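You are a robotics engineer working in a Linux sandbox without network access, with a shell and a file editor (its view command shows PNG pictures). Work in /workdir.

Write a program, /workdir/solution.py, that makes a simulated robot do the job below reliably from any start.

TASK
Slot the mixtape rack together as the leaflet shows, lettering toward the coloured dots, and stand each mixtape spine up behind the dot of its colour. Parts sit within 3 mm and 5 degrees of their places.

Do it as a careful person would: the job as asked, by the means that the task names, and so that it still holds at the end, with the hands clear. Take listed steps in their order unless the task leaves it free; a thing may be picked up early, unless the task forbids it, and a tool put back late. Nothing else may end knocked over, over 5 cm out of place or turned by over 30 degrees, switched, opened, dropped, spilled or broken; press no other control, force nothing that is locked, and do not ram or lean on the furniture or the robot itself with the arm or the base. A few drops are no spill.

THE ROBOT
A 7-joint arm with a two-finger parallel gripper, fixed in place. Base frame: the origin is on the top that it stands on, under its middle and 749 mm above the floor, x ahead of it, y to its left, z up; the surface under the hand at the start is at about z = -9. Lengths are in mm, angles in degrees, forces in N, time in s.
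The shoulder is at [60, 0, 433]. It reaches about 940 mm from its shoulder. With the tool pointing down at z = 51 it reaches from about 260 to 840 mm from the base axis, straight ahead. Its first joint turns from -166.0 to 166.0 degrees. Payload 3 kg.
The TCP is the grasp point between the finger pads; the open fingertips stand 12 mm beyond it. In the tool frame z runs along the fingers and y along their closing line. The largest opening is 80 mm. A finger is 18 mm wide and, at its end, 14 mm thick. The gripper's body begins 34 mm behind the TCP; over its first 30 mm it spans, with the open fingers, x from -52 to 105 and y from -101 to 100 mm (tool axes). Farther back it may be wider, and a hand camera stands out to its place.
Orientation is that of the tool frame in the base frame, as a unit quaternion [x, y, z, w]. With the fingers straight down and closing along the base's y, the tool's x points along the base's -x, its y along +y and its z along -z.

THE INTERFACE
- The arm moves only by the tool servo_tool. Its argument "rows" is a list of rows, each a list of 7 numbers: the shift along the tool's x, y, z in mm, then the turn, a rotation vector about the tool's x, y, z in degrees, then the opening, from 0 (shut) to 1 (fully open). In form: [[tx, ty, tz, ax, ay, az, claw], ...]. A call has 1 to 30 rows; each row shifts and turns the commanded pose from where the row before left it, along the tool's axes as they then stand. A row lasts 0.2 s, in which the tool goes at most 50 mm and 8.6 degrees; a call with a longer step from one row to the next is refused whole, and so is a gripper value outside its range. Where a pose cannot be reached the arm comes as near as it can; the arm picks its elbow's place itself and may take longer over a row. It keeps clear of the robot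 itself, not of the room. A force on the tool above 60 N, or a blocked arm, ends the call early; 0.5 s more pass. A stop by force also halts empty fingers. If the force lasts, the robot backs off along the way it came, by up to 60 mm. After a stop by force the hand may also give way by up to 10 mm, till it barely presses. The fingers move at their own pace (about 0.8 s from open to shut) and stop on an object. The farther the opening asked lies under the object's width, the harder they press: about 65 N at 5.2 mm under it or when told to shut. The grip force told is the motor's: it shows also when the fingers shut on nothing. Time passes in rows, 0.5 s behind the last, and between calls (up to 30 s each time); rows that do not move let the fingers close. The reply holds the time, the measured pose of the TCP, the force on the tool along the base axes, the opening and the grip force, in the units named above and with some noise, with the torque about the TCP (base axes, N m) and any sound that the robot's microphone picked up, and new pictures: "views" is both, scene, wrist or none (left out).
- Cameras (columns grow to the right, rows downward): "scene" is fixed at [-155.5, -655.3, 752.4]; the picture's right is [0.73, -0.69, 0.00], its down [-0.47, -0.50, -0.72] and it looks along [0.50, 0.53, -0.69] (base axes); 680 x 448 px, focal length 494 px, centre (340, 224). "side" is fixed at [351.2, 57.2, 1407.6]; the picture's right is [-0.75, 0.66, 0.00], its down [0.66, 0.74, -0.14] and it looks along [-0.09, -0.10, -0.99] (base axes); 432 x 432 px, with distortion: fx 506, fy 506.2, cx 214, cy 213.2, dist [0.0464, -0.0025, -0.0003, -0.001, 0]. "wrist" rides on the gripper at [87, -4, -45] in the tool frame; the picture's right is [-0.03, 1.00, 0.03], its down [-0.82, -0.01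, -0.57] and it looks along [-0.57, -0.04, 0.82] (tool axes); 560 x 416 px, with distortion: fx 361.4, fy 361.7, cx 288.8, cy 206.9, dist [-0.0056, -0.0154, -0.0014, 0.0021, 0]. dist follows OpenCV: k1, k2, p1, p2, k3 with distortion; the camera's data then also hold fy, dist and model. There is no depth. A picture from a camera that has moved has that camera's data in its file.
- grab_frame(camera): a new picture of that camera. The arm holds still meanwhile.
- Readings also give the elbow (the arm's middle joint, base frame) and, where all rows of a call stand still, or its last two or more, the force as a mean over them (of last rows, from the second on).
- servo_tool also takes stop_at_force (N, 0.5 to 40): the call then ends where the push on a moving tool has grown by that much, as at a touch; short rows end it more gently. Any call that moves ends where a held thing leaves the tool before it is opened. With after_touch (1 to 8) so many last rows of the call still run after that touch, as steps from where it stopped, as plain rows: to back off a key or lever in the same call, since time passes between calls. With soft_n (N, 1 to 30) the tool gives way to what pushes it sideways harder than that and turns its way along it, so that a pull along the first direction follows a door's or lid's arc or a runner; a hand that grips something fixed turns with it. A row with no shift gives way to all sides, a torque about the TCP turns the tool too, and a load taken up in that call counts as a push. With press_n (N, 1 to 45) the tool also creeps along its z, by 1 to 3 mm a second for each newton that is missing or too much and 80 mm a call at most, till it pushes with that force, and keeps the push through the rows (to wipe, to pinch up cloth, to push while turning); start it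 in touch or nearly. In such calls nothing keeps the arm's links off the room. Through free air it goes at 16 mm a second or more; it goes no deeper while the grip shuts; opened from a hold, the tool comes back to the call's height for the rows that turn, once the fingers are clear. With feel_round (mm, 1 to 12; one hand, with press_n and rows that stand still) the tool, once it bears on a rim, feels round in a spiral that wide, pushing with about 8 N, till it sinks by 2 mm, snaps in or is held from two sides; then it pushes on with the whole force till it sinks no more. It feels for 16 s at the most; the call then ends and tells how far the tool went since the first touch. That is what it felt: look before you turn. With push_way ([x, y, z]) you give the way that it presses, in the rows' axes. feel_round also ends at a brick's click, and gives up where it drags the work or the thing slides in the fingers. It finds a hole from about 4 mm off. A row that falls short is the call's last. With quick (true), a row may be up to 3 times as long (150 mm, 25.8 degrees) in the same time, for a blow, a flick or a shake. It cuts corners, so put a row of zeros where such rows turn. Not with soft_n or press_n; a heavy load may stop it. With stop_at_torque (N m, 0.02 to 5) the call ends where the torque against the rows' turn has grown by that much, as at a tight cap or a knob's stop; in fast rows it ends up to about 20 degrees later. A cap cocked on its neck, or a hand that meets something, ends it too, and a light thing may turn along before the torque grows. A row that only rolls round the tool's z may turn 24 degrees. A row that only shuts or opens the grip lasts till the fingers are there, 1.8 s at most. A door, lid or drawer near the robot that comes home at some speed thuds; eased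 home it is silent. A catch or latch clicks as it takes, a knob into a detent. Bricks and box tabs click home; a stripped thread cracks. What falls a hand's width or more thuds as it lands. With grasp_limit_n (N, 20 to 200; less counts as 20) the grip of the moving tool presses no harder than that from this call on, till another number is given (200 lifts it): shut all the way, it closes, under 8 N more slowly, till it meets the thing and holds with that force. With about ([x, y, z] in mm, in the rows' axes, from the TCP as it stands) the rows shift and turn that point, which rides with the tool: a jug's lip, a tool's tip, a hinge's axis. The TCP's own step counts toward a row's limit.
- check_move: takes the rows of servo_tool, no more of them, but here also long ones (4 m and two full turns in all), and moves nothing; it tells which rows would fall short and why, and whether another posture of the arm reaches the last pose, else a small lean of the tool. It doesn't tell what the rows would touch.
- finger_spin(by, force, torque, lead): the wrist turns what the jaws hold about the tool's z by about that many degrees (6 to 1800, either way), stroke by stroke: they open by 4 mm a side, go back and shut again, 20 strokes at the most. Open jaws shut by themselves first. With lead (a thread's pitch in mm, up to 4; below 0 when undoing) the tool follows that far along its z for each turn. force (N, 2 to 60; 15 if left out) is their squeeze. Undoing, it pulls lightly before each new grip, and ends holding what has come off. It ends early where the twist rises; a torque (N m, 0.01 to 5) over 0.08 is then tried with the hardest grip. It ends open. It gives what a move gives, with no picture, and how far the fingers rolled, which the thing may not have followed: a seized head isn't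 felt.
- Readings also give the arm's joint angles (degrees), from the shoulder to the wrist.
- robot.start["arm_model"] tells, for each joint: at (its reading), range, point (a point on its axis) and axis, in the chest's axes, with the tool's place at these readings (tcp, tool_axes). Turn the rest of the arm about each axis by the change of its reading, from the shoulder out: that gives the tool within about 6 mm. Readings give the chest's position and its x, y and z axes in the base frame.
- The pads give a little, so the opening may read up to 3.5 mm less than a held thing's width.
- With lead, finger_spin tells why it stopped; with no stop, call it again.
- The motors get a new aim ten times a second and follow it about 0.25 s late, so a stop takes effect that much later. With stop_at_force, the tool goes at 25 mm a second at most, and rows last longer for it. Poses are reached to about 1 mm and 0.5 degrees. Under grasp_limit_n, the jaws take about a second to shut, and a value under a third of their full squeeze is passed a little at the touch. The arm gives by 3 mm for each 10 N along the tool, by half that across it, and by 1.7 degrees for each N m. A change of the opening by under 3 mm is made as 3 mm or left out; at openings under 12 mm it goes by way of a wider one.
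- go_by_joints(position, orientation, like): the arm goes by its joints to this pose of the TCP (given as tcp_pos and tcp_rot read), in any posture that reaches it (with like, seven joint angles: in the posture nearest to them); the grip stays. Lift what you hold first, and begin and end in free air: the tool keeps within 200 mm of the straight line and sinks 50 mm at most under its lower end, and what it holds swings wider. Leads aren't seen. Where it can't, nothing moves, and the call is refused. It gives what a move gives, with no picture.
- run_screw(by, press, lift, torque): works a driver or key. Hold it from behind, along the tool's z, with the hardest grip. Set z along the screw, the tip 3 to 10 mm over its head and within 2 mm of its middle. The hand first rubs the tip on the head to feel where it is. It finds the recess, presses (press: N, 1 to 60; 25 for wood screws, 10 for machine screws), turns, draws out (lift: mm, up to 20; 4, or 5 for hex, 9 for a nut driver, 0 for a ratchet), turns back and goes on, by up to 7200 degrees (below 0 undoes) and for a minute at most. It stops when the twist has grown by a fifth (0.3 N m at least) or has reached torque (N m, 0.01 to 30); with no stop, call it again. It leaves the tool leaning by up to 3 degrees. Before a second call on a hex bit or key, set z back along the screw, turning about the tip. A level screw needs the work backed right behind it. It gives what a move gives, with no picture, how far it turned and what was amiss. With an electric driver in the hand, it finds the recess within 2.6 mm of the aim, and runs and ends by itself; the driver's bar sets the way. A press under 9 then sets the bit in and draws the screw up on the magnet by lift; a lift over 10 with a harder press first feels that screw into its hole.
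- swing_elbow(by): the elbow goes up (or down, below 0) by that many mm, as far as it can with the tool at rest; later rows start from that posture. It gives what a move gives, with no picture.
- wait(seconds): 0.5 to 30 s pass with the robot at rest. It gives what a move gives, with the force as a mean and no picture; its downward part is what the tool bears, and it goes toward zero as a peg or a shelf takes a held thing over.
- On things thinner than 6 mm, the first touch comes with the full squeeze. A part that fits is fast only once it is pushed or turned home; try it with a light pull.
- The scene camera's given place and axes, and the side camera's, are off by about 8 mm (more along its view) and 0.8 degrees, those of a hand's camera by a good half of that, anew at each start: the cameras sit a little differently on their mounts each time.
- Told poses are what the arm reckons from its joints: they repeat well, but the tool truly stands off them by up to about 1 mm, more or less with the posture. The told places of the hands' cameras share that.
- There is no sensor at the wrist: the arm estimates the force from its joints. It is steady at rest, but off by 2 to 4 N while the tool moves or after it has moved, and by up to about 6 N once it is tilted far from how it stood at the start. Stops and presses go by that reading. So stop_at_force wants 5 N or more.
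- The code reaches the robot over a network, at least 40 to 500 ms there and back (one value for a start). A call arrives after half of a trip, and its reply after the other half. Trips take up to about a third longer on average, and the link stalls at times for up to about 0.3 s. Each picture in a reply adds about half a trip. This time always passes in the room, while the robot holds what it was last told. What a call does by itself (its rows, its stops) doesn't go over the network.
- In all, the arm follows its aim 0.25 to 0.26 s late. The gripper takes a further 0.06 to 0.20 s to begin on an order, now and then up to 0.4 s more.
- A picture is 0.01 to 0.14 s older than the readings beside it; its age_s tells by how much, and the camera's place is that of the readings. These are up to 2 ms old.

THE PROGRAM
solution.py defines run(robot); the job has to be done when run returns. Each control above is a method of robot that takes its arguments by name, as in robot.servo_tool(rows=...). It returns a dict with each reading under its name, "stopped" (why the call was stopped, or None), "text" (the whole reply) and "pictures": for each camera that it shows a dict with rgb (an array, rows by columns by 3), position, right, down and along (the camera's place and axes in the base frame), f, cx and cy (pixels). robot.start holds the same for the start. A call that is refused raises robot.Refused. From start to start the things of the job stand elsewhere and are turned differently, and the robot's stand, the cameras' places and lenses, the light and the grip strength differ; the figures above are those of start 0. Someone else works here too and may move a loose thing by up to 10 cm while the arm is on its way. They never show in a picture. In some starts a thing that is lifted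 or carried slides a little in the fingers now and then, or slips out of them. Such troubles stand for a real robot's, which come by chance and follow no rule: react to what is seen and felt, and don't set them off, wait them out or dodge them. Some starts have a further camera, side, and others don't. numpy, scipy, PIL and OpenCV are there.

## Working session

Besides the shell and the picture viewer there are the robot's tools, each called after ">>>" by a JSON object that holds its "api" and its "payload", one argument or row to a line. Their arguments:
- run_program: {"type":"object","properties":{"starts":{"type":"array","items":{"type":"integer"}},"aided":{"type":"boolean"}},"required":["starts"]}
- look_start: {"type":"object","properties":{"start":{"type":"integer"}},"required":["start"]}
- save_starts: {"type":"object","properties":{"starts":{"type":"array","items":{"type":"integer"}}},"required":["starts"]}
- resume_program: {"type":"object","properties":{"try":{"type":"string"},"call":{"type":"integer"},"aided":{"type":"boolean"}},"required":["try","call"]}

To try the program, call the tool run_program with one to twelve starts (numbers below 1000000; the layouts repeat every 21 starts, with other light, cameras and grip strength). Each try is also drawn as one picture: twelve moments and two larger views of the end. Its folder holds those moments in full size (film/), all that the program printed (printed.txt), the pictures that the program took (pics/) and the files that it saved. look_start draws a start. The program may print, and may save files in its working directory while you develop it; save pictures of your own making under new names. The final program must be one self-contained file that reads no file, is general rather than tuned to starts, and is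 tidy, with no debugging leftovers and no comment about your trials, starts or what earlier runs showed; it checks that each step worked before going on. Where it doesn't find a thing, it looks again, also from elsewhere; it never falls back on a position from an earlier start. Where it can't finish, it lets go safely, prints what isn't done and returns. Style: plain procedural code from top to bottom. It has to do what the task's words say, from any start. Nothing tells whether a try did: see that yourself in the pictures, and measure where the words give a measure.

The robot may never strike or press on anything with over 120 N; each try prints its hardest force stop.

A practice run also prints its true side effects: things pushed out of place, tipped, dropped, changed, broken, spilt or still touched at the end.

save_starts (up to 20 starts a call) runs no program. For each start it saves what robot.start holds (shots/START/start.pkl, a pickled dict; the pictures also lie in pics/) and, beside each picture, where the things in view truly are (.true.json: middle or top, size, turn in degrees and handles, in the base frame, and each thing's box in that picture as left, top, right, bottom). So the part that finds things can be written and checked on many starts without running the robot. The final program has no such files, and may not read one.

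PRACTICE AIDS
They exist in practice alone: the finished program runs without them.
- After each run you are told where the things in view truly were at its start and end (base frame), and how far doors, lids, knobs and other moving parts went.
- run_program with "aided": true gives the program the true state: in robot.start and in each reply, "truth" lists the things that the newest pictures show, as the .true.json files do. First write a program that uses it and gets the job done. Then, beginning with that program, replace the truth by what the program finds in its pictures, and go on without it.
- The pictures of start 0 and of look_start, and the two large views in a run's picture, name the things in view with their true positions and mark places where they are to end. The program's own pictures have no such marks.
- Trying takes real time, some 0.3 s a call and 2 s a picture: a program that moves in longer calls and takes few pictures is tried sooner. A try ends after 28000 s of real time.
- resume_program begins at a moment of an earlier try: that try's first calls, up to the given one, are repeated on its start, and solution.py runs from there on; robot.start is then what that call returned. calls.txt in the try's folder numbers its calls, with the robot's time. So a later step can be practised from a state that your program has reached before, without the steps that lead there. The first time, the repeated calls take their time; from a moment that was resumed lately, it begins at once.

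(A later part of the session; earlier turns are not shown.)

```bash
cd /workdir && cat src/i_work.py
```

```text
# ---------------------------------------------------------------- taking a part and putting it in

# Heights over its seat at which a part is aimed a last time and at which its way down is corrected.
STAGES = {"divider": (40, 31, 23, 19), "sign": (50, 41, 28, 22), "rail": (50, 41, 28, 22), "tape": (58, 52, 16, 4)}
# Heights over its seat under which a part has entered its joint, and under which it may be let go.
ENTERED = {"divider": 14.2, "sign": 26, "rail": 26, "tape": 9}
SET = {"divider": 5, "sign": 12, "rail": 12, "tape": 3.5}
BOARD_PROBES = [(x, 0) for x in (0, 4, -4, 8, -8, 12, -12)]
PROBES = {"divider": [(0, 0), (0, 0), (1.5, 0), (-1.5, 0), (0, 0.8), (0, -0.8), (3, 0), (-3, 0)],
          "sign": BOARD_PROBES, "rail": BOARD_PROBES, "tape": [(0, 0), (0, 0), (2, 1), (-2, -1), (3, -1), (-3, 1)]}
LENGTHWISE = [shift(x=side * x) for x in (5, 10, 16, 22, 28) for side in (-1, 1)]
AROUND = [shift(x, y) for x in (0, -4, 4) for y in (0, -3, 3, -6, 6)][1:]
LEANS = [turn(x=side * lean) for lean in (5, 10, 15, 22, 30) for side in (-1, 1)]
SLIDES = [shift(x, 0, z) @ turn(y=pitch) for pitch in (0, -4, 4) for z in (0, -3, -6, -9) for x in (0, -3, 3, -7, 7)]


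def lower(robot, world, poses, force, pace=1.2):
    """Lowers the tool in stages, each making up for the error of the last. Tells whether it got to the end."""
    for pose in poses:
        world["aim"] = world["tool"]
        if not slide(robot, world, (pose, pace), stop_at_force=force):
            return False
    return True


def over(tool, *heights):
    """Poses over one of the tool. They lie as straight up as can be without a shift along the fingers' closing line."""
    up = unit(np.array([0, 0, 1]) - tool[2, 1] * tool[:3, 1])
    return [shift(*up * height) @ tool for height in heights]


def pressing_poses(world, thing, spot, doubt, stroke):
    """The ways to set the fingertips on a spot with room for a stroke from there, as (price, tool's pose, posture over it)."""
    stroke = [shift(*part) for part in np.linspace(stroke, 0, int(np.linalg.norm(stroke) // 25) + 1)]
    way, boxes, choices = np.array(stroke + [shift(z=height) for height in (25, 50, 75)]), surroundings(world, thing), []
    for angle, lean in itertools.product(range(0, 360, 30), (0, -15, 15)):
        tool = raised(spot @ turn(z=angle) @ turn(y=180 + lean) @ shift(z=-12), 8 * np.sin(np.radians(abs(lean))))
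        gap = min(box_gap(way @ tool, HAND, boxes + [bounds(world, thing)]).min(), box_gap(way @ tool, fingers(0), boxes).min() + 10)
        cost, postures = posture_chain(world, way @ tool, HAND) if gap > 3 else (np.inf, [])
        if len(postures) == len(way):
            choices.append((cost + abs(lean) + 20 * max(1 - gap / (10 + doubt), 0), tool, postures[-1]))
    return choices


def hover(robot, world, thing, spot, doubt, stroke=(0, 0, 0)):
    """Brings the fingertips together and over a spot. Returns the tool's pose at the spot."""
    choices = pressing_poses(world, thing, spot, doubt, stroke)
    if not choices:
        raise Trouble("the fingers can't reach the spot to press on")
    _, tool, posture = min(choices, key=lambda choice: choice[0])
    set_opening(robot, world, 1.2)
    travel(robot, world, posture)
    slide(robot, world, (raised(tool, doubt + 4), 5), stop_at_force=12)
    return tool


def press(robot, world, thing, spot, force, doubt):
    """Presses with the fingertips on a spot whose height is known to within `doubt`. Returns how much higher it is felt."""
    tool, felt = hover(robot, world, thing, spot, doubt), [np.inf]
    while len(felt) < 6 and not (len(felt) > 1 and abs(felt[-1] - felt[-2]) < 0.7):
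        lower(robot, world, [raised(tool, -doubt - 0.4 * force)], force, 1.5)
        if not world["reply"]["stopped"]:
            felt.append(np.inf)
            break
        felt.append(world["tool"][2, 3] - tool[2, 3])
        slide(robot, world, (raised(tool, felt[-1] + 3), 2))
    log("  felt", np.array(felt))  #dev
    slide(robot, world, (raised(tool, 75), 15))
    if felt[-1] > doubt + 2:
        raise Trouble("the fingers did not meet the spot where it was seen")
    return felt[-1]


def look_at_board(robot, world, board):
    """Measures the sign or the rail from both sides. The sign's frame is set so that its lettering faces -y."""
    views = views_of(robot, world, board["pose"], [(0, 0, 370, bearing, 18) for bearing in (90, -90)])
    if views and not refit(world, views, board, STANDING_SPREAD[board["kind"]], LENGTHWISE):
        raise Trouble("it is not where it was")
    if board["kind"] == "sign":
        front, back = (lettering(world, views, board, side) for side in (-1, 1))
        log("lettering", front, back)  #dev
        if front is None and back is None:
            raise Trouble("neither of its faces can be seen")
        if (front or 0.07) < (back or 0.07):
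            board["pose"] = board["pose"] @ turn(z=180)


def holds(world, part):
    return abs(world["reply"]["gripper_width"] - part["move"]["span"] + 1) < 3


def check_hold(world, part):
    if not holds(world, part):
        raise Trouble("the fingers don't hold it")


def pull_free(robot, world, part):
    """Draws a held part out of its holder. One that is wedged askew would lift the tray, so it is tipped out."""
    tool, length = world["aim"], size_of(world, part["kind"])[0]
    if slide(robot, world, (raised(tool, 6), 1.5), (raised(tool, 18), 3), stop_at_force=9):
        return
    pose = tool @ part["pose"]
    straighten = turn(z=-np.clip((heading(world["kit"]) - heading(pose) + 45) % 90 - 45, -2, 2))
    for end in sorted((-1, 1), key=lambda end: -end * inverse(part["pose"])[0, 3]):
        check_hold(world, part)
        slide(robot, world, (tool, 2), stop_at_force=20)
        corner = pose @ shift(x=end * length / 2)
        for angle in (6.5, 8.5, 11):
            log("  stuck", world["reply"]["force"], world["reply"]["gripper_width"], world["reply"]["stopped"])  #dev
            tipped = raised(corner, -1.5) @ turn(y=end * angle) @ inverse(corner) @ tool
            slide(robot, world, (tipped, 0.8), (tipped @ straighten, 1), stop_at_force=28)
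            if world["reply"]["stopped"]:
                break
            if world["reply"]["force"][2] > -9 and slide(robot, world, (raised(world["aim"], 16), 2), stop_at_force=9):
                return
    raise Trouble("it is stuck in its holder")


def look_closely(robot, world, part):
    """Measures a part from where the hand stands over it."""
    before = part["pose"]
    if part.get("fallen"):
        spread, nudges, least = np.full(6, 0.7), (), 0.7
    elif is_board(part):
        spread, nudges, least = (0.3, 1, 0.5, 0.7, 0.1, 1), (shift(y=1.5), shift(y=-1.5)), 0.57
    else:
        spread, nudges, least = STANDING_SPREAD[part["kind"]], AROUND + LENGTHWISE, 0.7
    if not refit(world, [snap(robot, world)], part, spread, nudges, least) or apart(before, part["pose"])[0] > 7:
        forget(world, part)
        raise Trouble("it is not where it was")


def take(robot, world, part, job, move):
    """Grips a part and lifts it."""
    hold, lean = move["hold"], inverse(part["pose"]) @ move["from"]
    postures = ladder(world, part["kind"], hold, move["from"], move["way"])[1]
    way = move["way"][:len(postures) - 1]
    log("take", part["kind"], six_of(hold), six_of(lean)[3], move["goal"], len(way), round(move["price"], 1))  #dev
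    job["failed grips"].append(hold)
    set_opening(robot, world, 44 if move["span"] < 25 else 80)
    travel(robot, world, postures[:5][-1])
    job["failed grips"].pop()
    look_closely(robot, world, part)
    tool = part["pose"] @ lean @ hold
    set_opening(robot, world, min(move["round"] + finger_room(world, part, tool, move["round"]), 80))
    stages = over(tool, 32, 27, 22, 0)
    world["way back"] = stages[:1] + [step @ tool for step in way[2:5]]
    if slide(robot, world, (raised(way[1] @ stages[0], -20), 5), stop_at_force=8):
        if not lower(robot, world, stages[1:], 8, 1.5 if part.get("fallen") else 4):
            log("  short", world["reply"]["text"][:200].replace("\n", " "))  #dev
            lower(robot, world, [tool], 8, 1.5)
    if apart(tool, world["tool"])[0] > 3.5 or not move["span"] - 4 < set_opening(robot, world, 0) < move["round"] + 2:
        log("  missed", six_of(inverse(tool) @ world["tool"]), world["reply"]["gripper_width"], world["reply"]["force"])  #dev
        job["failed grips"].append(hold)
        raise Trouble("the fingers did not get round it")
    log("  width", world["reply"]["gripper_width"], round(move["span"], 1), world["reply"]["force"])  #dev
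    part["move"] = dict(move, way=way, lean=tilt(lean), **{"from": part["pose"] @ lean})
    part.update(held=True, job=None, pose=pose_of(six_of(inverse(world["tool"]) @ tool) * [1, 0, 1, 0, 1, 0]) @ inverse(hold))
    pull_free(robot, world, part)
    slide(robot, world, *[(step @ tool, 5) for step in way[1:]], stop_at_force=10)
    log("  lifted", world["reply"]["force"], world["reply"]["gripper_width"], world["reply"]["stopped"])  #dev
    dev_drop(robot, world, part, job)  #dev
    check_hold(world, part)
    if world["reply"]["stopped"] or world["reply"]["force"][2] < -12:
        raise Trouble("it caught on something")


def look_at_held(robot, world, part):
    """Measures how a part sits in the fingers. Returns the picture."""
    check_hold(world, part)
    view = snap(robot, world)
    if is_board(part):
        refit(world, [view], part, (0.01, 0.5, 0.6, 0.15, 0.4, 0.15), [shift(y=0.8), shift(y=-0.8)] + SLIDES[::5])
    elif abs(part["pose"][1, 1]) > 0.7 and part["move"]["lean"] > 10:
        rolls = [turn(x=share * part["move"]["lean"]) for share in (-1, 1, -0.5, 0.5)]
        refit(world, [view], part, (1.5, 2, 1.5, 3, 1.5, 0.2), rolls + SLIDES)
    elif abs(part["pose"][1, 1]) > 0.7:
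        refit(world, [view], part, (1.5, 0.5, 1.5, 0.2, 1.5, 0.2), SLIDES)
    else:
        refit(world, [view], part, (1.5, 1.5, 0.5, 0.5, 0.2, 1.5), [UPRIGHT @ slip @ inverse(UPRIGHT) for slip in SLIDES])
    true_error(world, part)  #dev
    return view


def push_home(robot, world, part, home):
    """Lowers the held part into its seat, gently till it has entered its joint. Returns how far it stays above."""
    kind = part["kind"]
    lower(robot, world, [raised(home, height) for height in STAGES[kind][1:] + (-2,)], 9)
    left = world["tool"][2, 3] - home[2, 3]
    log("  end", six_of(inverse(home) @ world["tool"]), world["reply"]["stopped"], world["reply"]["force"])  #dev
    for force in (20, 30, 40):
        if left > ENTERED[kind] or (left < 1 and (force > 20 or kind == "tape")):
            break
        lower(robot, world, [raised(home, -3 - 0.35 * force)], force, 1)
        left = world["tool"][2, 3] - home[2, 3]
        log("  pressed", force, six_of(inverse(home) @ world["tool"]), world["reply"]["stopped"], world["reply"]["force"])  #dev
    return world["tool"][2, 3] - home[2, 3]


def let_go(robot, world, part, pose):
    part.update(held=False, pose=pose)
    span = part["move"]["span"]
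    set_opening(robot, world, min(span + max(finger_room(world, part, world["tool"], span), 4), 80))
    slide(robot, world, (over(world["aim"], 26)[0], 4), stop_at_force=10)
    slide(robot, world, (raised(world["aim"], 46), 15))


def carry(robot, world, part, job, pose):
    """Takes the held part through free air to over a pose."""
    postures = ladder(world, part["kind"], inverse(part["pose"]), pose, WAY_IN)[1]
    job["failed grips"].append(part["move"]["hold"])
    if len(postures) < 4:
        raise Trouble("this grip doesn't reach its place")
    travel(robot, world, postures[-1])
    job["failed grips"].pop()


def bring_over(robot, world, part, job):
    """Carries the held part over its seat, and follows a rack that has been moved. Returns the tool's pose at the seat."""
    for _ in range(3):
        carry(robot, world, part, job, seats(world, job)[part["move"]["goal"]])
        find_rack(world, [look_at_held(robot, world, part)])
        home = seats(world, job)[part["move"]["goal"]] @ inverse(part["pose"])
        if np.linalg.norm((home - world["tool"])[:2, 3]) < 10 and apart(home, world["tool"])[1] < 5:
            return home
    raise Trouble("the rack keeps showing in other places")


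def put_in(robot, world, part, job):
    kind, number = part["kind"], part["move"]["goal"]
    for probe in PROBES[kind]:
        home = bring_over(robot, world, part, job)
        top = world["tool"][2, 3] - home[2, 3]
        clear_of_sign = shift(*world["base"]["pose"][:3, 0] * -6 * (kind == "tape")) @ home
        slide(robot, world, (raised(clear_of_sign, top), 3), (raised(clear_of_sign, STAGES[kind][0]), 5), stop_at_force=9)
        view = look_at_held(robot, world, part)
        if kind != "tape":
            find_rack(world, [view])
        home = seats(world, job)[number] @ shift(*probe) @ inverse(part["pose"])
        if apart(home, clear_of_sign)[0] < 15 + np.linalg.norm(probe):
            left = push_home(robot, world, part, home)
            check_hold(world, part)
            if left < SET[kind]:
                part.update(job=job, fallen=False)
                return let_go(robot, world, part, raised(seats(world, job)[number], max(left, 0)))
        slide(robot, world, (raised(world["aim"], top + home[2, 3] - world["tool"][2, 3]), 5), stop_at_force=15)
    raise Trouble("it does not go in")


def look_at_fallen(robot, world, part):
    """Measures from all sides a part that lies or stands outside the holders."""
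    frame = shift(*bounds(world, part)[0][:3, 3] - [0, 0, 30]) @ turn(z=heading(world["kit"]))
    distance = 220 + size_of(world, part["kind"])[0] / 2.5
    views = views_of(robot, world, frame, [(0, 0, distance, bearing, 28) for bearing in (45, 135, -135, -45)])
    nudges = [pose_of(np.eye(6)[axis] * step) for axis in range(6) for step in (-5, 5)]
    if not (views and refit(world, views, part, FALLEN_SPREAD, nudges, world["good match"] - 0.05)):
        forget(world, part)
        raise Trouble("it is not where it was")


def stand_up(robot, world, part, job):
    """Sets a part down on a flat spot of the tray, upright or a step nearer to that. Tells whether a grip was found."""
    places = standing_places(world, part)
    move = best_move(world, part, all_grips(world, part), places, job["failed grips"]) if places else None
    if move is None:
        return False
    place = places[move["goal"]][1]
    log("stand up", tilt(part["pose"]), "to", six_of(inverse(world["kit"]) @ place))  #dev
    take(robot, world, part, job, move)
    carry(robot, world, part, job, place)
    look_at_held(robot, world, part)
    tool = place @ inverse(part["pose"])
    if slide(robot, world, (raised(tool, 25), 5), stop_at_force=8):
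        lower(robot, world, over(tool, 8, -6), 6, 0.7)
    check_hold(world, part)
    log("  set down", six_of(inverse(tool) @ world["tool"]), world["tool"][2, 3] - tool[2, 3], world["reply"]["stopped"], world["reply"]["force"])  #dev
    if world["tool"][2, 3] - tool[2, 3] > 4.5:
        world["bad spots"].append(bounds(world, dict(part, pose=place)))
        raise Trouble("something is in the way where it was to stand")
    let_go(robot, world, part, place)
    part["fallen"], job["failed grips"] = True, []
    return True


def drag_free(robot, world, part, job):
    """Draws a part by a fingertip so that the hand gets room for a grip, and looks again. Tells whether it could."""
    plan = righting_stroke(world, part) or freeing_stroke(world, part, job["failed strokes"])
    if plan is None:
        return False
    spot, stroke = plan
    job["failed strokes"].append(stroke)
    if not pressing_poses(world, part, shift(*spot), 6, stroke):
        return len(job["failed strokes"]) % 4 > 0 and drag_free(robot, world, part, job)
    lower(robot, world, [raised(hover(robot, world, part, shift(*spot), 6, stroke), -5)], 6, 0.7)
    tool, force = world["tool"], np.array(world["reply"]["force"])
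    count = int(np.linalg.norm(stroke) // 16) + 1
    for _ in range(count):
        world["aim"] = world["tool"]
        slide(robot, world, (shift(*stroke / count) @ world["aim"], 3), press_n=7, push_way=(-tool[2, :3]).tolist())
        if world["reply"]["stopped"] or (force - world["reply"]["force"]) @ unit(stroke) > 9:
            break
    log("  dragged", stroke, (world["tool"] - tool)[:3, 3], world["reply"]["stopped"], world["reply"]["force"])  #dev
    job["failed grips"], world["aim"] = [], world["tool"]
    slide(robot, world, (raised(world["aim"], 75), 10))
    forget(world, part)
    look_round(robot, world, world["tool"][:3, 3], ALL_SIDES, world["good match"])
    true_changes(world)  #dev
    return True


def seat_of(world, part):
    return min(seats(world, part["job"]), key=lambda seat: apart(seat, part["pose"])[1])


def misfit(world, part):
    """How far the two lower corners of a part in the rack are from their places, along the part's axes."""
    corners = np.array([(-0.5, 0, 0), (0.5, 0, 0)]) * size_of(world, part["kind"])
    return moved(inverse(seat_of(world, part)) @ part["pose"], corners) - corners


def sits_right(world, part):
    off = misfit(world, part)
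    return np.linalg.norm(off.mean(0)) < 2.7 and abs(off).max() < 3.5


def seen_in_seat(world, views, part):
    """Measures the rack and a part in it, which may stand high or aslant. Tells whether it is there."""
    length = size_of(world, part["kind"])[0]
    tilts = [shift(z=rise) @ turn(y=side * np.degrees(2 * rise / length)) for rise in (3, 6, 10) for side in (-1, 0, 1)]
    find_rack(world, views)
    part["pose"] = seat_of(world, part)
    seen = refit(world, views, part, SEATED_SPREAD[part["kind"]], tilts)
    log("  misfit", misfit(world, part).ravel())  #dev
    return seen


def settle(robot, world, part):
    """Looks at a part that has been let go in the rack, and presses down an end of it that stands high."""
    length, _, height = size_of(world, part["kind"])
    if not is_board(part) and seen_in_seat(world, [snap(robot, world)], part) and abs(misfit(world, part)).max() < 1.6:
        return
    for force, tolerated in ((20, 1.6), (30, 2), (36, 2.3), (36, 2.3), (0, np.inf)):
        plan = [(0, part["job"]["at"][1], 320, bearing, 36) for bearing in (-30, 30)]
        views = views_of(robot, world, world["base"]["pose"], plan)
        if not (views and seen_in_seat(world, views, part)):
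            forget(world, part)
            raise Trouble("it isn't seen in its place")
        off = misfit(world, part)
        if off[:, 2].max() < tolerated:
            break
        spot = part["pose"] @ shift(0.32 * length * np.clip(off[1, 2] - off[0, 2], -1, 1), 0, height)
        press(robot, world, part, spot, force, 6 + off[:, 2].max())
    if not sits_right(world, part):
        part["sits wrong"] = part["kind"] == "tape"
        raise Trouble("it doesn't sit right")


# ---------------------------------------------------------------- the job

# Places round the base at which to look for a part that is missing.
RACK_VIEWS = [(0, 90, 340, -30, 30), (0, 0, 380, 0, 10), (0, -90, 340, 30, 30)]
SEARCH = [(0, 0), (0, 300), (0, -300), (-170, 0), (-150, 400), (-150, -400), (150, -450), (100, 480)]


def sort_tapes(world):
    """Gives each mixtape that has no bay yet the free bay whose dot is most like it."""
    tapes = parts_of(world, "tape")
    if tapes:
        unlike = ((tints([typical(tape["colours"]) for tape in tapes])[:, None] - world["dots"]) ** 2).sum(2)
        given = [[tape.get("bay") == bay for bay in BAYS] for tape in tapes]
        for tape, number in zip(tapes, linear_sum_assignment(unlike - 100 * np.array(given))[1]):
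            tape["bay"] = BAYS[number]


def in_the_way(world, job):
    """The parts that have fallen on a job's seat or over it."""
    seat = bounds(world, {"kind": job["kind"], "pose": seats(world, job)[0]})
    return [thing for thing in world["things"] if thing.get("fallen") and not thing["held"]
            and box_gap([np.eye(4)] + WAY_IN, [seat], [bounds(world, thing)]).min() < 1]


def part_for(world, job):
    """The part for a job. Of like ones, that which is in or on the job's seat already, else the nearest that stands."""
    seat = seats(world, job)[0]
    if job["kind"] == "tape":
        return next((tape for tape in parts_of(world, "tape") if tape.get("bay") == job["at"][1]), None)
    free = ([part for part in in_the_way(world, job) if part["kind"] == job["kind"]]
            or [part for part in parts_of(world, job["kind"]) if (part.get("job") or job) is job])
    return min(free, key=lambda part: apart(part["pose"], seat)[0] + 9 * tilt(part["pose"]), default=None)


def search(robot, world, job):
    """Looks in one place after another, and less strictly each time, till the part for a job is known."""
    for step, (x, y) in enumerate(SEARCH + SEARCH[:3]):
        if not missing(world, "tape"):
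            sort_tapes(world)
        if part_for(world, job):
            break
        look_round(robot, world, moved(world["kit"], [(x, y, 0)])[0], (0, 110, -110), world["good match"] - 0.012 * step)
    if job["kind"] == "tape":
        sort_tapes(world)
    return part_for(world, job)


def is_in_seat(world, part, job):
    """Whether a part is so near to its seat that at most a push is wanting."""
    offs = [apart(part["pose"] @ turn(z=angle), seats(world, job)[0]) for angle in (0, 180)]
    return any(distance < 18 and angle < (6 if part["kind"] == "tape" else 15) for distance, angle in offs)


def do_job(robot, world, job):
    """Gets a job's part into its seat. Tells whether that could be begun: the part may be lost or out of reach."""
    forget(world, job.pop("out of reach", None))
    for step in range(8):
        part = search(robot, world, job)
        if not part:
            break
        if is_in_seat(world, part, job) and not part.pop("sits wrong", False):
            part.update(job=job, fallen=False)
            settle(robot, world, part)
            return True
        part["job"] = None
        if tilt(part["pose"]) < 5 and any(other is not part for other in in_the_way(world, job)):
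            break
        if part.get("fallen"):
            look_at_fallen(robot, world, part)
        if is_board(part) and tilt(part["pose"]) < 20:
            look_at_board(robot, world, part)
        move = move_to_seat(world, part, job)
        if move:
            take(robot, world, part, job, move)
            put_in(robot, world, part, job)
        elif step > 0 and tilt(part["pose"]) < 5:
            break
        elif not stand_up(robot, world, part, job) and not drag_free(robot, world, part, job):
            break
    job["out of reach"] = part
    print(f"{job['name']}: " + ("no grip brings it to its place" if part else "it isn't seen anywhere"))
    log("TROUBLE", job["name"], "no grip" if part else "not seen")  #dev
    return False


def rise(robot, world):
    """Takes the hand up from the work, by the way that it came down."""
    legs = [(pose, 4) for pose in world.pop("way back", [])
            if pose[2, 3] > world["tool"][2, 3] and apart(pose, world["tool"])[0] < 110]
    last = legs[-1][0] if legs else world["aim"]
    slide(robot, world, *legs, (raised(last, max(world["floor"] + 230 - last[2, 3], 0)), 5), stop_at_force=12)


def back_off(robot, world):
    """Frees the hand and takes it up. A part that it still holds is put back where it came from."""
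    part = next((thing for thing in world["things"] if thing["held"]), None)
    if part and holds(world, part):
        origin, way = part["move"]["from"], part["move"]["way"]
        tools = [step @ origin @ inverse(part["pose"]) for step in way[::-1] + [shift(z=-2)]]
        if np.linalg.norm((tools[-1] - world["tool"])[:2, 3]) > 50:
            rise(robot, world)
            postures = ladder(world, part["kind"], inverse(part["pose"]), origin, way)[1]
            if len(postures) < 4:
                raise Trouble("it can't be put back")
            travel(robot, world, postures[-1])
        slide(robot, world, *[(tool, 2) for tool in tools if tool[2, 3] < world["tool"][2, 3]], (tools[-1], 2), stop_at_force=8)
        let_go(robot, world, part, origin)
    elif part:
        forget(world, part)
    if world["opening"] == 0 and world["reply"]["gripper_width"] > 1:
        set_opening(robot, world, min(world["reply"]["gripper_width"] + 5, 80))
    rise(robot, world)


def work_at(robot, world, job):
    """Tries a job till it is done, with a fresh look round after each trouble. Tells whether it is done."""
    for _ in range(8):
        try:
            if "trouble at" in world:
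                back_off(robot, world)
                look_round(robot, world, world.pop("trouble at"), ALL_SIDES, world["good match"])
                true_changes(world)  #dev
            return do_job(robot, world, job)
        except (Trouble, robot.Refused) as trouble:
            print(f"{job['name']}: {trouble}")
            log("TROUBLE", job["name"], trouble, six_of(world["tool"]))  #dev
            dev_trouble()  #dev
            world.setdefault("trouble at", world["tool"][:3, 3])
    return False


def urgency(world, job):
    """How much harder a mixtape is to put in once the other bays are full."""
    tape = part_for(world, job)
    now = tape and move_to_seat(world, tape, job)
    if not now:
        return -np.inf
    others = [guess("tape", seats(world, dict(job, at=(0, bay)))[0], 0) for bay in BAYS if bay != tape["bay"]]
    later = move_to_seat(dict(world, things=world["things"] + others), tape, job)
    return later["price"] - now["price"] if later else np.inf


def jobs_left(world, jobs):
    return [job for job in jobs if not any(part.get("job") is job and sits_right(world, part) for part in world["things"])]


def build(robot, world, jobs):
    """Puts the rack together in its order and fills it. Then checks it all, and mends what is amiss."""
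    for _ in range(4):
        if not jobs_left(world, jobs):
            break
        for kind in ("divider", "sign", "rail", "tape"):
            left = [job for job in jobs_left(world, jobs) if job["kind"] == kind]
            if kind == "tape":
                left.sort(key=lambda job: -urgency(world, job))
            if not all([work_at(robot, world, job) for job in left]):
                break
        back_off(robot, world)
        take_stock(world, views_of(robot, world, world["base"]["pose"], RACK_VIEWS), world["good match"])
        log("FINAL", np.array([np.linalg.norm(misfit(world, part).mean(0)) for part in world["things"] if part.get("job")]))  #dev


def run(robot):
    DEV["robot"] = robot  #dev
    places = [("divider", f"divider {number}", (0, y)) for number, y in enumerate(SLOTS[::-1], 1)]
    places += [("sign", "the sign", (NOTCH_X, 0)), ("rail", "the front rail", (-NOTCH_X, 0))]
    places += [("tape", f"the mixtape for dot {number}", (0, y)) for number, y in enumerate(BAYS, 1)]
    jobs = [{"kind": kind, "name": name, "at": at, "failed grips": [], "failed strokes": []} for kind, name, at in places]
    mount = inverse(told_tool(robot.start)) @ told_camera(robot.start["pictures"]["wrist"])
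    world = {"told_mount": mount, "opening": 80, "bad spots": []}
    note(world, robot.start, told_tool(robot.start))
    for _ in range(3):
        try:
            if "dots" not in world:
                world.update(mount=mount, scale=0.97, things=[], floor=300, headroom=0)
                slide(robot, world, (raised(world["aim"], max(380 - world["aim"][2, 3], 0)), 30))
                survey(robot, world)
            build(robot, world, jobs)
            break
        except (Trouble, robot.Refused) as trouble:
            print(f"Trouble: {trouble}")
            log("TROUBLE", trouble)  #dev
    try:
        back_off(robot, world)
    except (Trouble, robot.Refused) as trouble:
        print(f"The hand could not be taken clear: {trouble}")
    left = [job["name"] for job in jobs_left(world, jobs)]
    print("Not done: " + ", ".join(left) if left else "The rack is built and all mixtapes are in their places.")
```

```bash
cd /workdir && for s in 105 112; do echo == $s; grep -n -e '!!' -e TROUBLE -e UNKNOWN -e FINAL -e DROP -e 'stand up' -e dragged -e missed -e short runs/034_start$s/log.txt | cut -c1-190; done
```

```text
== 105
135:DROP divider [-3.0 274.3 154.5 6.5 -7.8 168.0]
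136:  !! 261.1 {'heard': 'thud'} [362.4, 156.8, 204.8]
137:TROUBLE divider 4 the fingers don't hold it [362.4 156.8 204.8 -31.3 -163.0 -11.1]
178:stand up 94.439 to [-103.1 252.7 73.1 -69.3 69.3 69.3]
193:stand up 90.037 to [-103.1 281.3 0.0 -0.0 -0.0 -90.0]
287:DROP tape [66.4 -364.9 114.6 -5.2 1.6 0.4]
288:  !! 737.9 {'heard': 'thud'} [300.0, -469.6, 175.9]
289:TROUBLE the mixtape for dot 1 the fingers don't hold it [300.0 -469.6 175.9 14.5 171.5 -8.8]
317:UNKNOWN red mixtape [294.0, -445.0, 41.0] 169.0 18 [7.0, 75.0]
318:UNKNOWN purple mixtape [315.0, -431.0, 34.0] 169.0 11 [0.0, 68.0]
401:  dragged [19.2 103.2 -0.0] [19.6 102.0 -25.5] None [-2.5, -5.0, 8.5]
443:UNKNOWN red mixtape [294.0, -445.0, 41.0] 169.0 17 [7.0, 75.0]
444:UNKNOWN purple mixtape [315.0, -431.0, 34.0] 169.0 11 [0.0, 68.0]
485:TROUBLE the mixtape for dot 1 it is not where it was [342.9 129.1 214.4 -82.1 -143.7 -8.9]
525:UNKNOWN red mixtape [294.0, -445.0, 41.0] 169.0 17 [7.0, 75.0]
526:UNKNOWN purple mixtape [315.0, -431.0, 34.0] 169.0 11 [0.0, 68.0]
532:TROUBLE the mixtape for dot 1 it is not where it was [344.5 129.9 190.9 -81.8 -143.8 -8.7]
573:UNKNOWN red mixtape [294.0, -445.0, 41.0] 169.0 17 [7.0, 75.0]
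574:UNKNOWN purple mixtape [315.0, -431.0, 34.0] 169.0 11 [0.0, 68.0]
580:  dragged [-43.4 122.6 0.0] [-42.8 122.5 -25.3] None [0.6, -6.7, 8.7]
617:UNKNOWN red mixtape [294.0, -445.0, 41.0] 169.0 17 [7.0, 75.0]
618:UNKNOWN blue mixtape [169.0, -425.0, 33.0] 169.0 0 [0.0, 66.0]
619:UNKNOWN purple mixtape [315.0, -430.0, 34.0] 169.0 11 [0.0, 68.0]
625:TROUBLE the mixtape for dot 1 it is not where it was [479.0 326.6 185.4 -87.7 -153.4 -1.6]
664:UNKNOWN red mixtape [294.0, -445.0, 41.0] 169.0 17 [7.0, 75.0]
665:UNKNOWN blue mixtape [169.0, -425.0, 33.0] 169.0 0 [0.0, 66.0]
666:UNKNOWN purple mixtape [315.0, -430.0, 34.0] 169.0 11 [0.0, 68.0]
706:TROUBLE the mixtape for dot 1 it is not where it was [329.5 69.5 206.1 -82.2 -143.8 -9.2]
749:UNKNOWN red mixtape [294.0, -445.0, 41.0] 169.0 17 [7.0, 75.0]
750:UNKNOWN blue mixtape [169.0, -425.0, 33.0] 169.0 0 [0.0, 66.0]
751:UNKNOWN purple mixtape [315.0, -430.0, 34.0] 169.0 11 [0.0, 68.0]
757:TROUBLE the mixtape for dot 1 it is not where it was [331.7 206.2 186.5 -87.5 -153.2 -1.4]
797:UNKNOWN red mixtape [294.0, -445.0, 41.0] 169.0 17 [7.0, 75.0]
798:UNKNOWN blue mixtape [169.0, -425.0, 33.0] 169.0 0 [0.0, 66.0]
799:UNKNOWN purple mixtape [315.0, -430.0, 34.0] 169.0 11 [0.0, 68.0]
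1045:  short time_s: 1324.6 tcp_pos: [304.3, -434.4, 83.8] tcp_rot: [0.097, 0.984, -0.149, -0.016] force: [-0.9, 0.9, 0.9] wrist_torque: [0.06, -0.45, 0.23] gripper_width: 24.2 gripper_force
1046:  missed [-0.6 -0.6 -16.6 -0.2 -0.1 0.2] 24.2 [-0.4, 0.2, 0.4]
1047:TROUBLE the mixtape for dot 1 the fingers did not get round it [304.2 -434.3 83.6 -17.3 -175.5 26.2]
1078:stand up 16.999 to [103.1 281.3 0.0 -0.0 0.0 90.0]
1098:  !! 1469.6 {'heard': 'thud'} [421.1, 124.7, 212.3]
1100:TROUBLE the mixtape for dot 1 the arm was stopped on its way (the held thing left the tool; the commanded pose is now the measured one) [421.1 124.7 212.3 -140.7 102.0 12.0]
1122:UNKNOWN purple mixtape [314.0, -436.0, 33.0] 169.0 0 [0.0, 66.0]
1140:TROUBLE the mixtape for dot 3 no grip
1146:DROP tape [-72.0 -264.7 107.2 3.8 -6.4 176.8]
1147:  !! 1580.0 {'heard': 'thud'} [175.4, -354.1, 168.4]
1148:TROUBLE the mixtape for dot 4 the fingers don't hold it [175.4 -354.1 168.4 20.9 171.1 4.8]
1182:stand up 90.229 to [-131.6 250.8 51.1 110.4 -29.6 110.4]
1197:stand up 89.931 to [-103.1 281.3 0.0 -0.0 0.0 90.0]
1258:DROP tape [-66.3 -304.2 154.3 3.2 5.3 -173.0]
1259:  !! 1906.9 {'heard': 'thud'} [175.7, -394.4, 215.5]
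1260:TROUBLE the mixtape for dot 6 the fingers don't hold it [175.7 -394.4 215.4 5.7 167.7 4.4]
1337:DROP tape [34.9 -180.9 153.8 -1.0 -0.4 -170.7]
1338:  !! 2100.8 {'heard': 'thud'} [322.1, -289.6, 215.0]
1339:TROUBLE the mixtape for dot 8 the fingers don't hold it [322.1 -289.6 215.0 179.1 -2.0 -16.9]
1368:UNKNOWN yellow mixtape [330.0, -402.0, 33.0] 169.0 0 [0.0, 66.0]
1369:UNKNOWN pink mixtape [267.0, -351.0, 14.0] 46.0 85 [0.0, 29.0]
1370:UNKNOWN white mixtape [184.0, -319.0, 33.0] 169.0 0 [0.0, 66.0]
1470:stand up 84.437 to [-119.5 309.7 51.1 90.7 -52.4 90.7]
1485:stand up 90.008 to [-103.1 281.3 0.0 -0.0 0.0 90.0]
1550:FINAL [0.6 0.3 0.5 0.4 0.8 0.6 0.5 0.3 0.7 0.8 0.6 0.7 0.5]
1644:TROUBLE the mixtape for dot 3 it is not where it was [345.1 130.4 189.5 -82.1 -144.0 -9.0]
1681:UNKNOWN yellow mixtape [330.0, -402.0, 33.0] 169.0 0 [0.0, 66.0]
1687:TROUBLE the mixtape for dot 3 it is not where it was [343.9 130.3 190.3 -82.2 -143.8 -8.9]
1725:UNKNOWN yellow mixtape [330.0, -402.0, 33.0] 169.0 0 [0.0, 66.0]
1731:TROUBLE the mixtape for dot 3 it is not where it was [258.1 402.3 180.3 -87.5 -153.5 -1.6]
1769:UNKNOWN yellow mixtape [330.0, -402.0, 33.0] 169.0 0 [0.0, 66.0]
1775:TROUBLE the mixtape for dot 3 it is not where it was [58.4 518.7 247.1 -87.5 -153.5 -1.6]
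1807:UNKNOWN yellow mixtape [330.0, -402.0, 33.0] 169.0 0 [0.0, 66.0]
1880:TROUBLE the mixtape for dot 3 it is not where it was [343.5 130.5 191.5 -82.2 -143.8 -9.2]
1915:UNKNOWN yellow mixtape [330.0, -402.0, 33.0] 169.0 0 [0.0, 66.0]
1921:TROUBLE the mixtape for dot 3 it is not where it was [343.8 130.4 190.7 -81.7 -144.0 -8.9]
1957:UNKNOWN yellow mixtape [330.0, -402.0, 33.0] 169.0 0 [0.0, 66.0]
2035:  !! 2940.8 {'stopped in row 3': 'the force on the tool passed its limit at 60 N (the readings are from after the stop); the commanded pose is now the measured on [410.7, 186.5, 28.5]
2036:  dragged [79.8 6.3 -0.0] [49.1 4.8 -0.1] stopped in row 3: the force on the tool passed its limit at 60 N (the readings are from after the stop); the commanded pose is now the measured
2074:UNKNOWN yellow mixtape [330.0, -402.0, 33.0] 169.0 0 [0.0, 66.0]
2080:  dragged [19.2 103.2 -0.0] [19.6 101.5 -25.3] None [-1.7, -6.6, 6.8]
2111:UNKNOWN yellow mixtape [330.0, -402.0, 33.0] 169.0 0 [0.0, 66.0]
2190:TROUBLE the mixtape for dot 3 it is not where it was [331.1 206.8 186.6 -87.9 -153.3 -1.6]
2219:UNKNOWN yellow mixtape [330.0, -402.0, 33.0] 169.0 0 [0.0, 66.0]
2298:TROUBLE the mixtape for dot 3 it is not where it was [344.9 131.3 190.2 -82.0 -143.8 -8.5]
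2317:FINAL [0.6 0.6 0.9 0.4 0.8 0.6 0.7 0.3 0.7 0.8 1.6 0.7 1.3 1.2]
2351:UNKNOWN yellow mixtape [330.0, -402.0, 33.0] 169.0 0 [0.0, 66.0]
2357:TROUBLE the mixtape for dot 3 it is not where it was [344.4 130.6 190.1 -82.0 -143.8 -8.9]
== 112
142:DROP divider [-0.4 222.3 154.2 -0.7 -0.0 3.6]
143:  !! 266.1 {'heard': 'thud'} [331.0, -2.8, 213.6]
144:TROUBLE divider 4 the fingers don't hold it [331.0 -2.8 213.6 -7.2 -169.5 0.3]
187:stand up 57.602 to [104.5 284.9 0.0 0.0 -0.0 -90.0]
193:TROUBLE divider 4 it caught on something [225.3 -40.6 63.1 -171.3 12.6 -1.7]
236:stand up 59.009 to [104.5 284.9 0.0 -0.0 -0.0 90.0]
256:TROUBLE divider 4 it is not where it was [414.6 87.4 227.2 -79.7 -156.0 -9.0]
355:DROP tape [71.4 -374.5 116.4 -4.8 1.6 0.6]
356:  !! 712.5 {'heard': 'thud'} [299.3, -597.8, 185.0]
357:TROUBLE the mixtape for dot 1 the fingers don't hold it [299.3 -597.8 185.0 11.5 171.1 -7.9]
384:UNKNOWN purple mixtape [310.0, -558.0, 41.0] 171.0 11 [7.0, 75.0]
390:stand up 30.396 to [104.5 284.9 0.0 0.0 -0.0 -90.0]
449:TROUBLE the mixtape for dot 3 no grip
455:DROP tape [-73.1 -271.3 105.0 -3.2 7.5 -177.2]
456:  !! 997.6 {'heard': 'thud'} [192.8, -486.7, 172.9]
457:TROUBLE the mixtape for dot 4 the fingers don't hold it [192.8 -486.7 172.8 -9.5 -178.2 -7.9]
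486:UNKNOWN red mixtape [311.0, -86.0, 60.0] -7.0 0 [27.0, 94.0]
487:UNKNOWN orange mixtape [305.0, -118.0, 60.0] -8.0 0 [27.0, 94.0]
488:UNKNOWN blue mixtape [156.0, -555.0, 40.0] 171.0 0 [7.0, 74.0]
494:stand up 90.038 to [-121.1 356.4 51.7 90.7 -52.4 90.7]
498:  missed [44.2 0.2 -45.0 -0.9 0.0 -0.3] 80.1 [-1.2, 0.5, -0.3]
499:TROUBLE the mixtape for dot 4 the fingers did not get round it [106.1 -501.6 89.0 162.3 -10.2 68.1]
518:UNKNOWN red mixtape [311.0, -86.0, 60.0] -7.0 0 [27.0, 94.0]
519:UNKNOWN orange mixtape [305.0, -118.0, 60.0] -8.0 0 [27.0, 94.0]
525:  dragged [-79.1 12.1 -0.1] [-77.5 11.1 -10.0] None [1.1, 0.9, 6.1]
551:UNKNOWN red mixtape [311.0, -86.0, 60.0] -7.0 0 [27.0, 94.0]
552:UNKNOWN orange mixtape [305.0, -118.0, 60.0] -8.0 0 [27.0, 94.0]
558:stand up 89.595 to [-121.1 356.4 51.7 90.7 -52.4 90.7]
573:stand up 89.981 to [104.5 284.9 0.0 0.0 -0.0 -90.0]
628:DROP tape [-51.1 -202.1 154.2 -3.0 4.7 -5.8]
629:  !! 1439.3 {'heard': 'thud'} [208.1, -410.7, 224.0]
630:TROUBLE the mixtape for dot 6 the fingers don't hold it [208.1 -410.7 224.0 -22.1 -174.1 4.0]
662:  dragged [7.9 51.8 0.0] [5.1 34.9 -17.6] None [-3.0, -12.5, 7.0]
702:  dragged [-103.8 15.9 -0.1] [-105.2 16.5 -10.2] None [1.3, 1.5, 2.0]
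744:stand up 89.687 to [-121.1 356.4 51.7 90.7 -52.4 90.7]
759:stand up 90.016 to [104.5 284.9 0.0 0.0 -0.0 -90.0]
820:DROP tape [33.4 -180.8 155.9 6.9 -0.3 170.0]
821:  !! 1909.2 {'heard': 'thud'} [320.5, -414.5, 222.9]
822:TROUBLE the mixtape for dot 8 the fingers don't hold it [320.5 -414.5 222.9 -26.7 -163.6 -3.2]
851:TROUBLE the mixtape for dot 8 no grip
857:stand up 89.912 to [-121.1 356.4 51.7 90.7 -52.4 90.7]
872:stand up 90.117 to [104.5 284.9 0.0 0.0 -0.0 -90.0]
920:FINAL [0.7 0.7 0.6 1.0 0.5 1.1 1.0 0.8 1.1 1.5 0.7 0.5 0.4]
979:TROUBLE the mixtape for dot 3 it is not where it was [340.6 75.8 193.6 -74.5 -146.0 -16.6]
1014:UNKNOWN yellow mixtape [316.0, -525.0, 40.0] 171.0 0 [7.0, 74.0]
1067:TROUBLE the mixtape for dot 3 it is not where it was [346.6 120.6 199.5 -74.7 -146.0 -16.3]
1106:UNKNOWN yellow mixtape [316.0, -525.0, 40.0] 171.0 0 [7.0, 74.0]
1136:TROUBLE the mixtape for dot 3 it is not where it was [488.0 -148.8 176.7 50.0 166.6 2.1]
1161:UNKNOWN yellow mixtape [316.0, -525.0, 40.0] 171.0 0 [7.0, 74.0]
1167:TROUBLE the mixtape for dot 3 it is not where it was [339.6 77.1 192.9 -74.5 -145.7 -16.3]
1196:UNKNOWN yellow mixtape [316.0, -525.0, 40.0] 171.0 0 [7.0, 74.0]
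1202:TROUBLE the mixtape for dot 3 it is not where it was [339.7 22.2 155.0 -74.6 -145.9 -15.9]
1231:UNKNOWN rack divider [266.0, -378.0, 41.0] 171.0 0 [12.0, 70.0]
1232:UNKNOWN yellow mixtape [316.0, -525.0, 40.0] 171.0 0 [7.0, 74.0]
1233:UNKNOWN white mixtape [270.0, -359.0, 61.0] 171.0 0 [27.0, 94.0]
1239:TROUBLE the mixtape for dot 3 it is not where it was [340.1 76.0 193.3 -74.6 -145.9 -16.3]
1269:UNKNOWN rack divider [266.0, -378.0, 41.0] 171.0 0 [12.0, 70.0]
1270:UNKNOWN yellow mixtape [316.0, -525.0, 40.0] 171.0 0 [7.0, 74.0]
1271:UNKNOWN white mixtape [270.0, -359.0, 61.0] 171.0 0 [27.0, 94.0]
1277:TROUBLE the mixtape for dot 3 it is not where it was [340.0 76.3 193.1 -74.6 -145.9 -16.3]
1309:UNKNOWN rack divider [266.0, -378.0, 41.0] 171.0 0 [12.0, 70.0]
1310:UNKNOWN yellow mixtape [316.0, -525.0, 40.0] 171.0 0 [7.0, 74.0]
1311:UNKNOWN white mixtape [270.0, -359.0, 61.0] 171.0 0 [27.0, 94.0]
1317:TROUBLE the mixtape for dot 3 it is not where it was [340.5 75.7 193.2 -74.4 -145.8 -15.9]
1345:UNKNOWN rack divider [266.0, -378.0, 41.0] 171.0 0 [12.0, 70.0]
1346:UNKNOWN yellow mixtape [316.0, -525.0, 40.0] 171.0 0 [7.0, 74.0]
1347:UNKNOWN white mixtape [270.0, -359.0, 61.0] 171.0 0 [27.0, 94.0]
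1414:TROUBLE the mixtape for dot 8 it is not where it was [340.7 75.6 193.6 -74.9 -146.1 -16.1]
1447:UNKNOWN pink mixtape [285.0, -471.0, 24.0] -6.0 90 [7.0, 41.0]
1477:TROUBLE the mixtape for dot 8 it is not where it was [488.6 -149.8 176.4 49.9 167.1 1.7]
1502:UNKNOWN pink mixtape [285.0, -471.0, 24.0] -6.0 90 [7.0, 41.0]
1588:  dragged [-128.5 19.7 -0.1] [-126.4 19.5 -16.4] None [11.6, 2.3, 7.6]
1614:UNKNOWN orange mixtape [305.0, -116.0, 60.0] -9.0 0 [27.0, 94.0]
1620:TROUBLE the mixtape for dot 8 no grip
1635:FINAL [0.7 0.7 0.6 1.0 0.9 1.1 1.0 1.2 1.1 2.1 0.8 0.6 0.6]
1709:TROUBLE the mixtape for dot 8 it is not where it was [339.9 74.9 193.2 -74.6 -145.9 -16.3]
1739:UNKNOWN pink mixtape [263.0, -470.0, 22.0] -9.0 90 [7.0, 36.0]
1745:TROUBLE the mixtape for dot 8 it is not where it was [338.8 75.0 192.9 -74.7 -146.0 -16.3]
1772:UNKNOWN pink mixtape [263.0, -470.0, 22.0] -9.0 90 [7.0, 36.0]
1778:TROUBLE the mixtape for dot 8 it is not where it was [339.6 75.1 192.8 -74.4 -145.9 -16.4]
```

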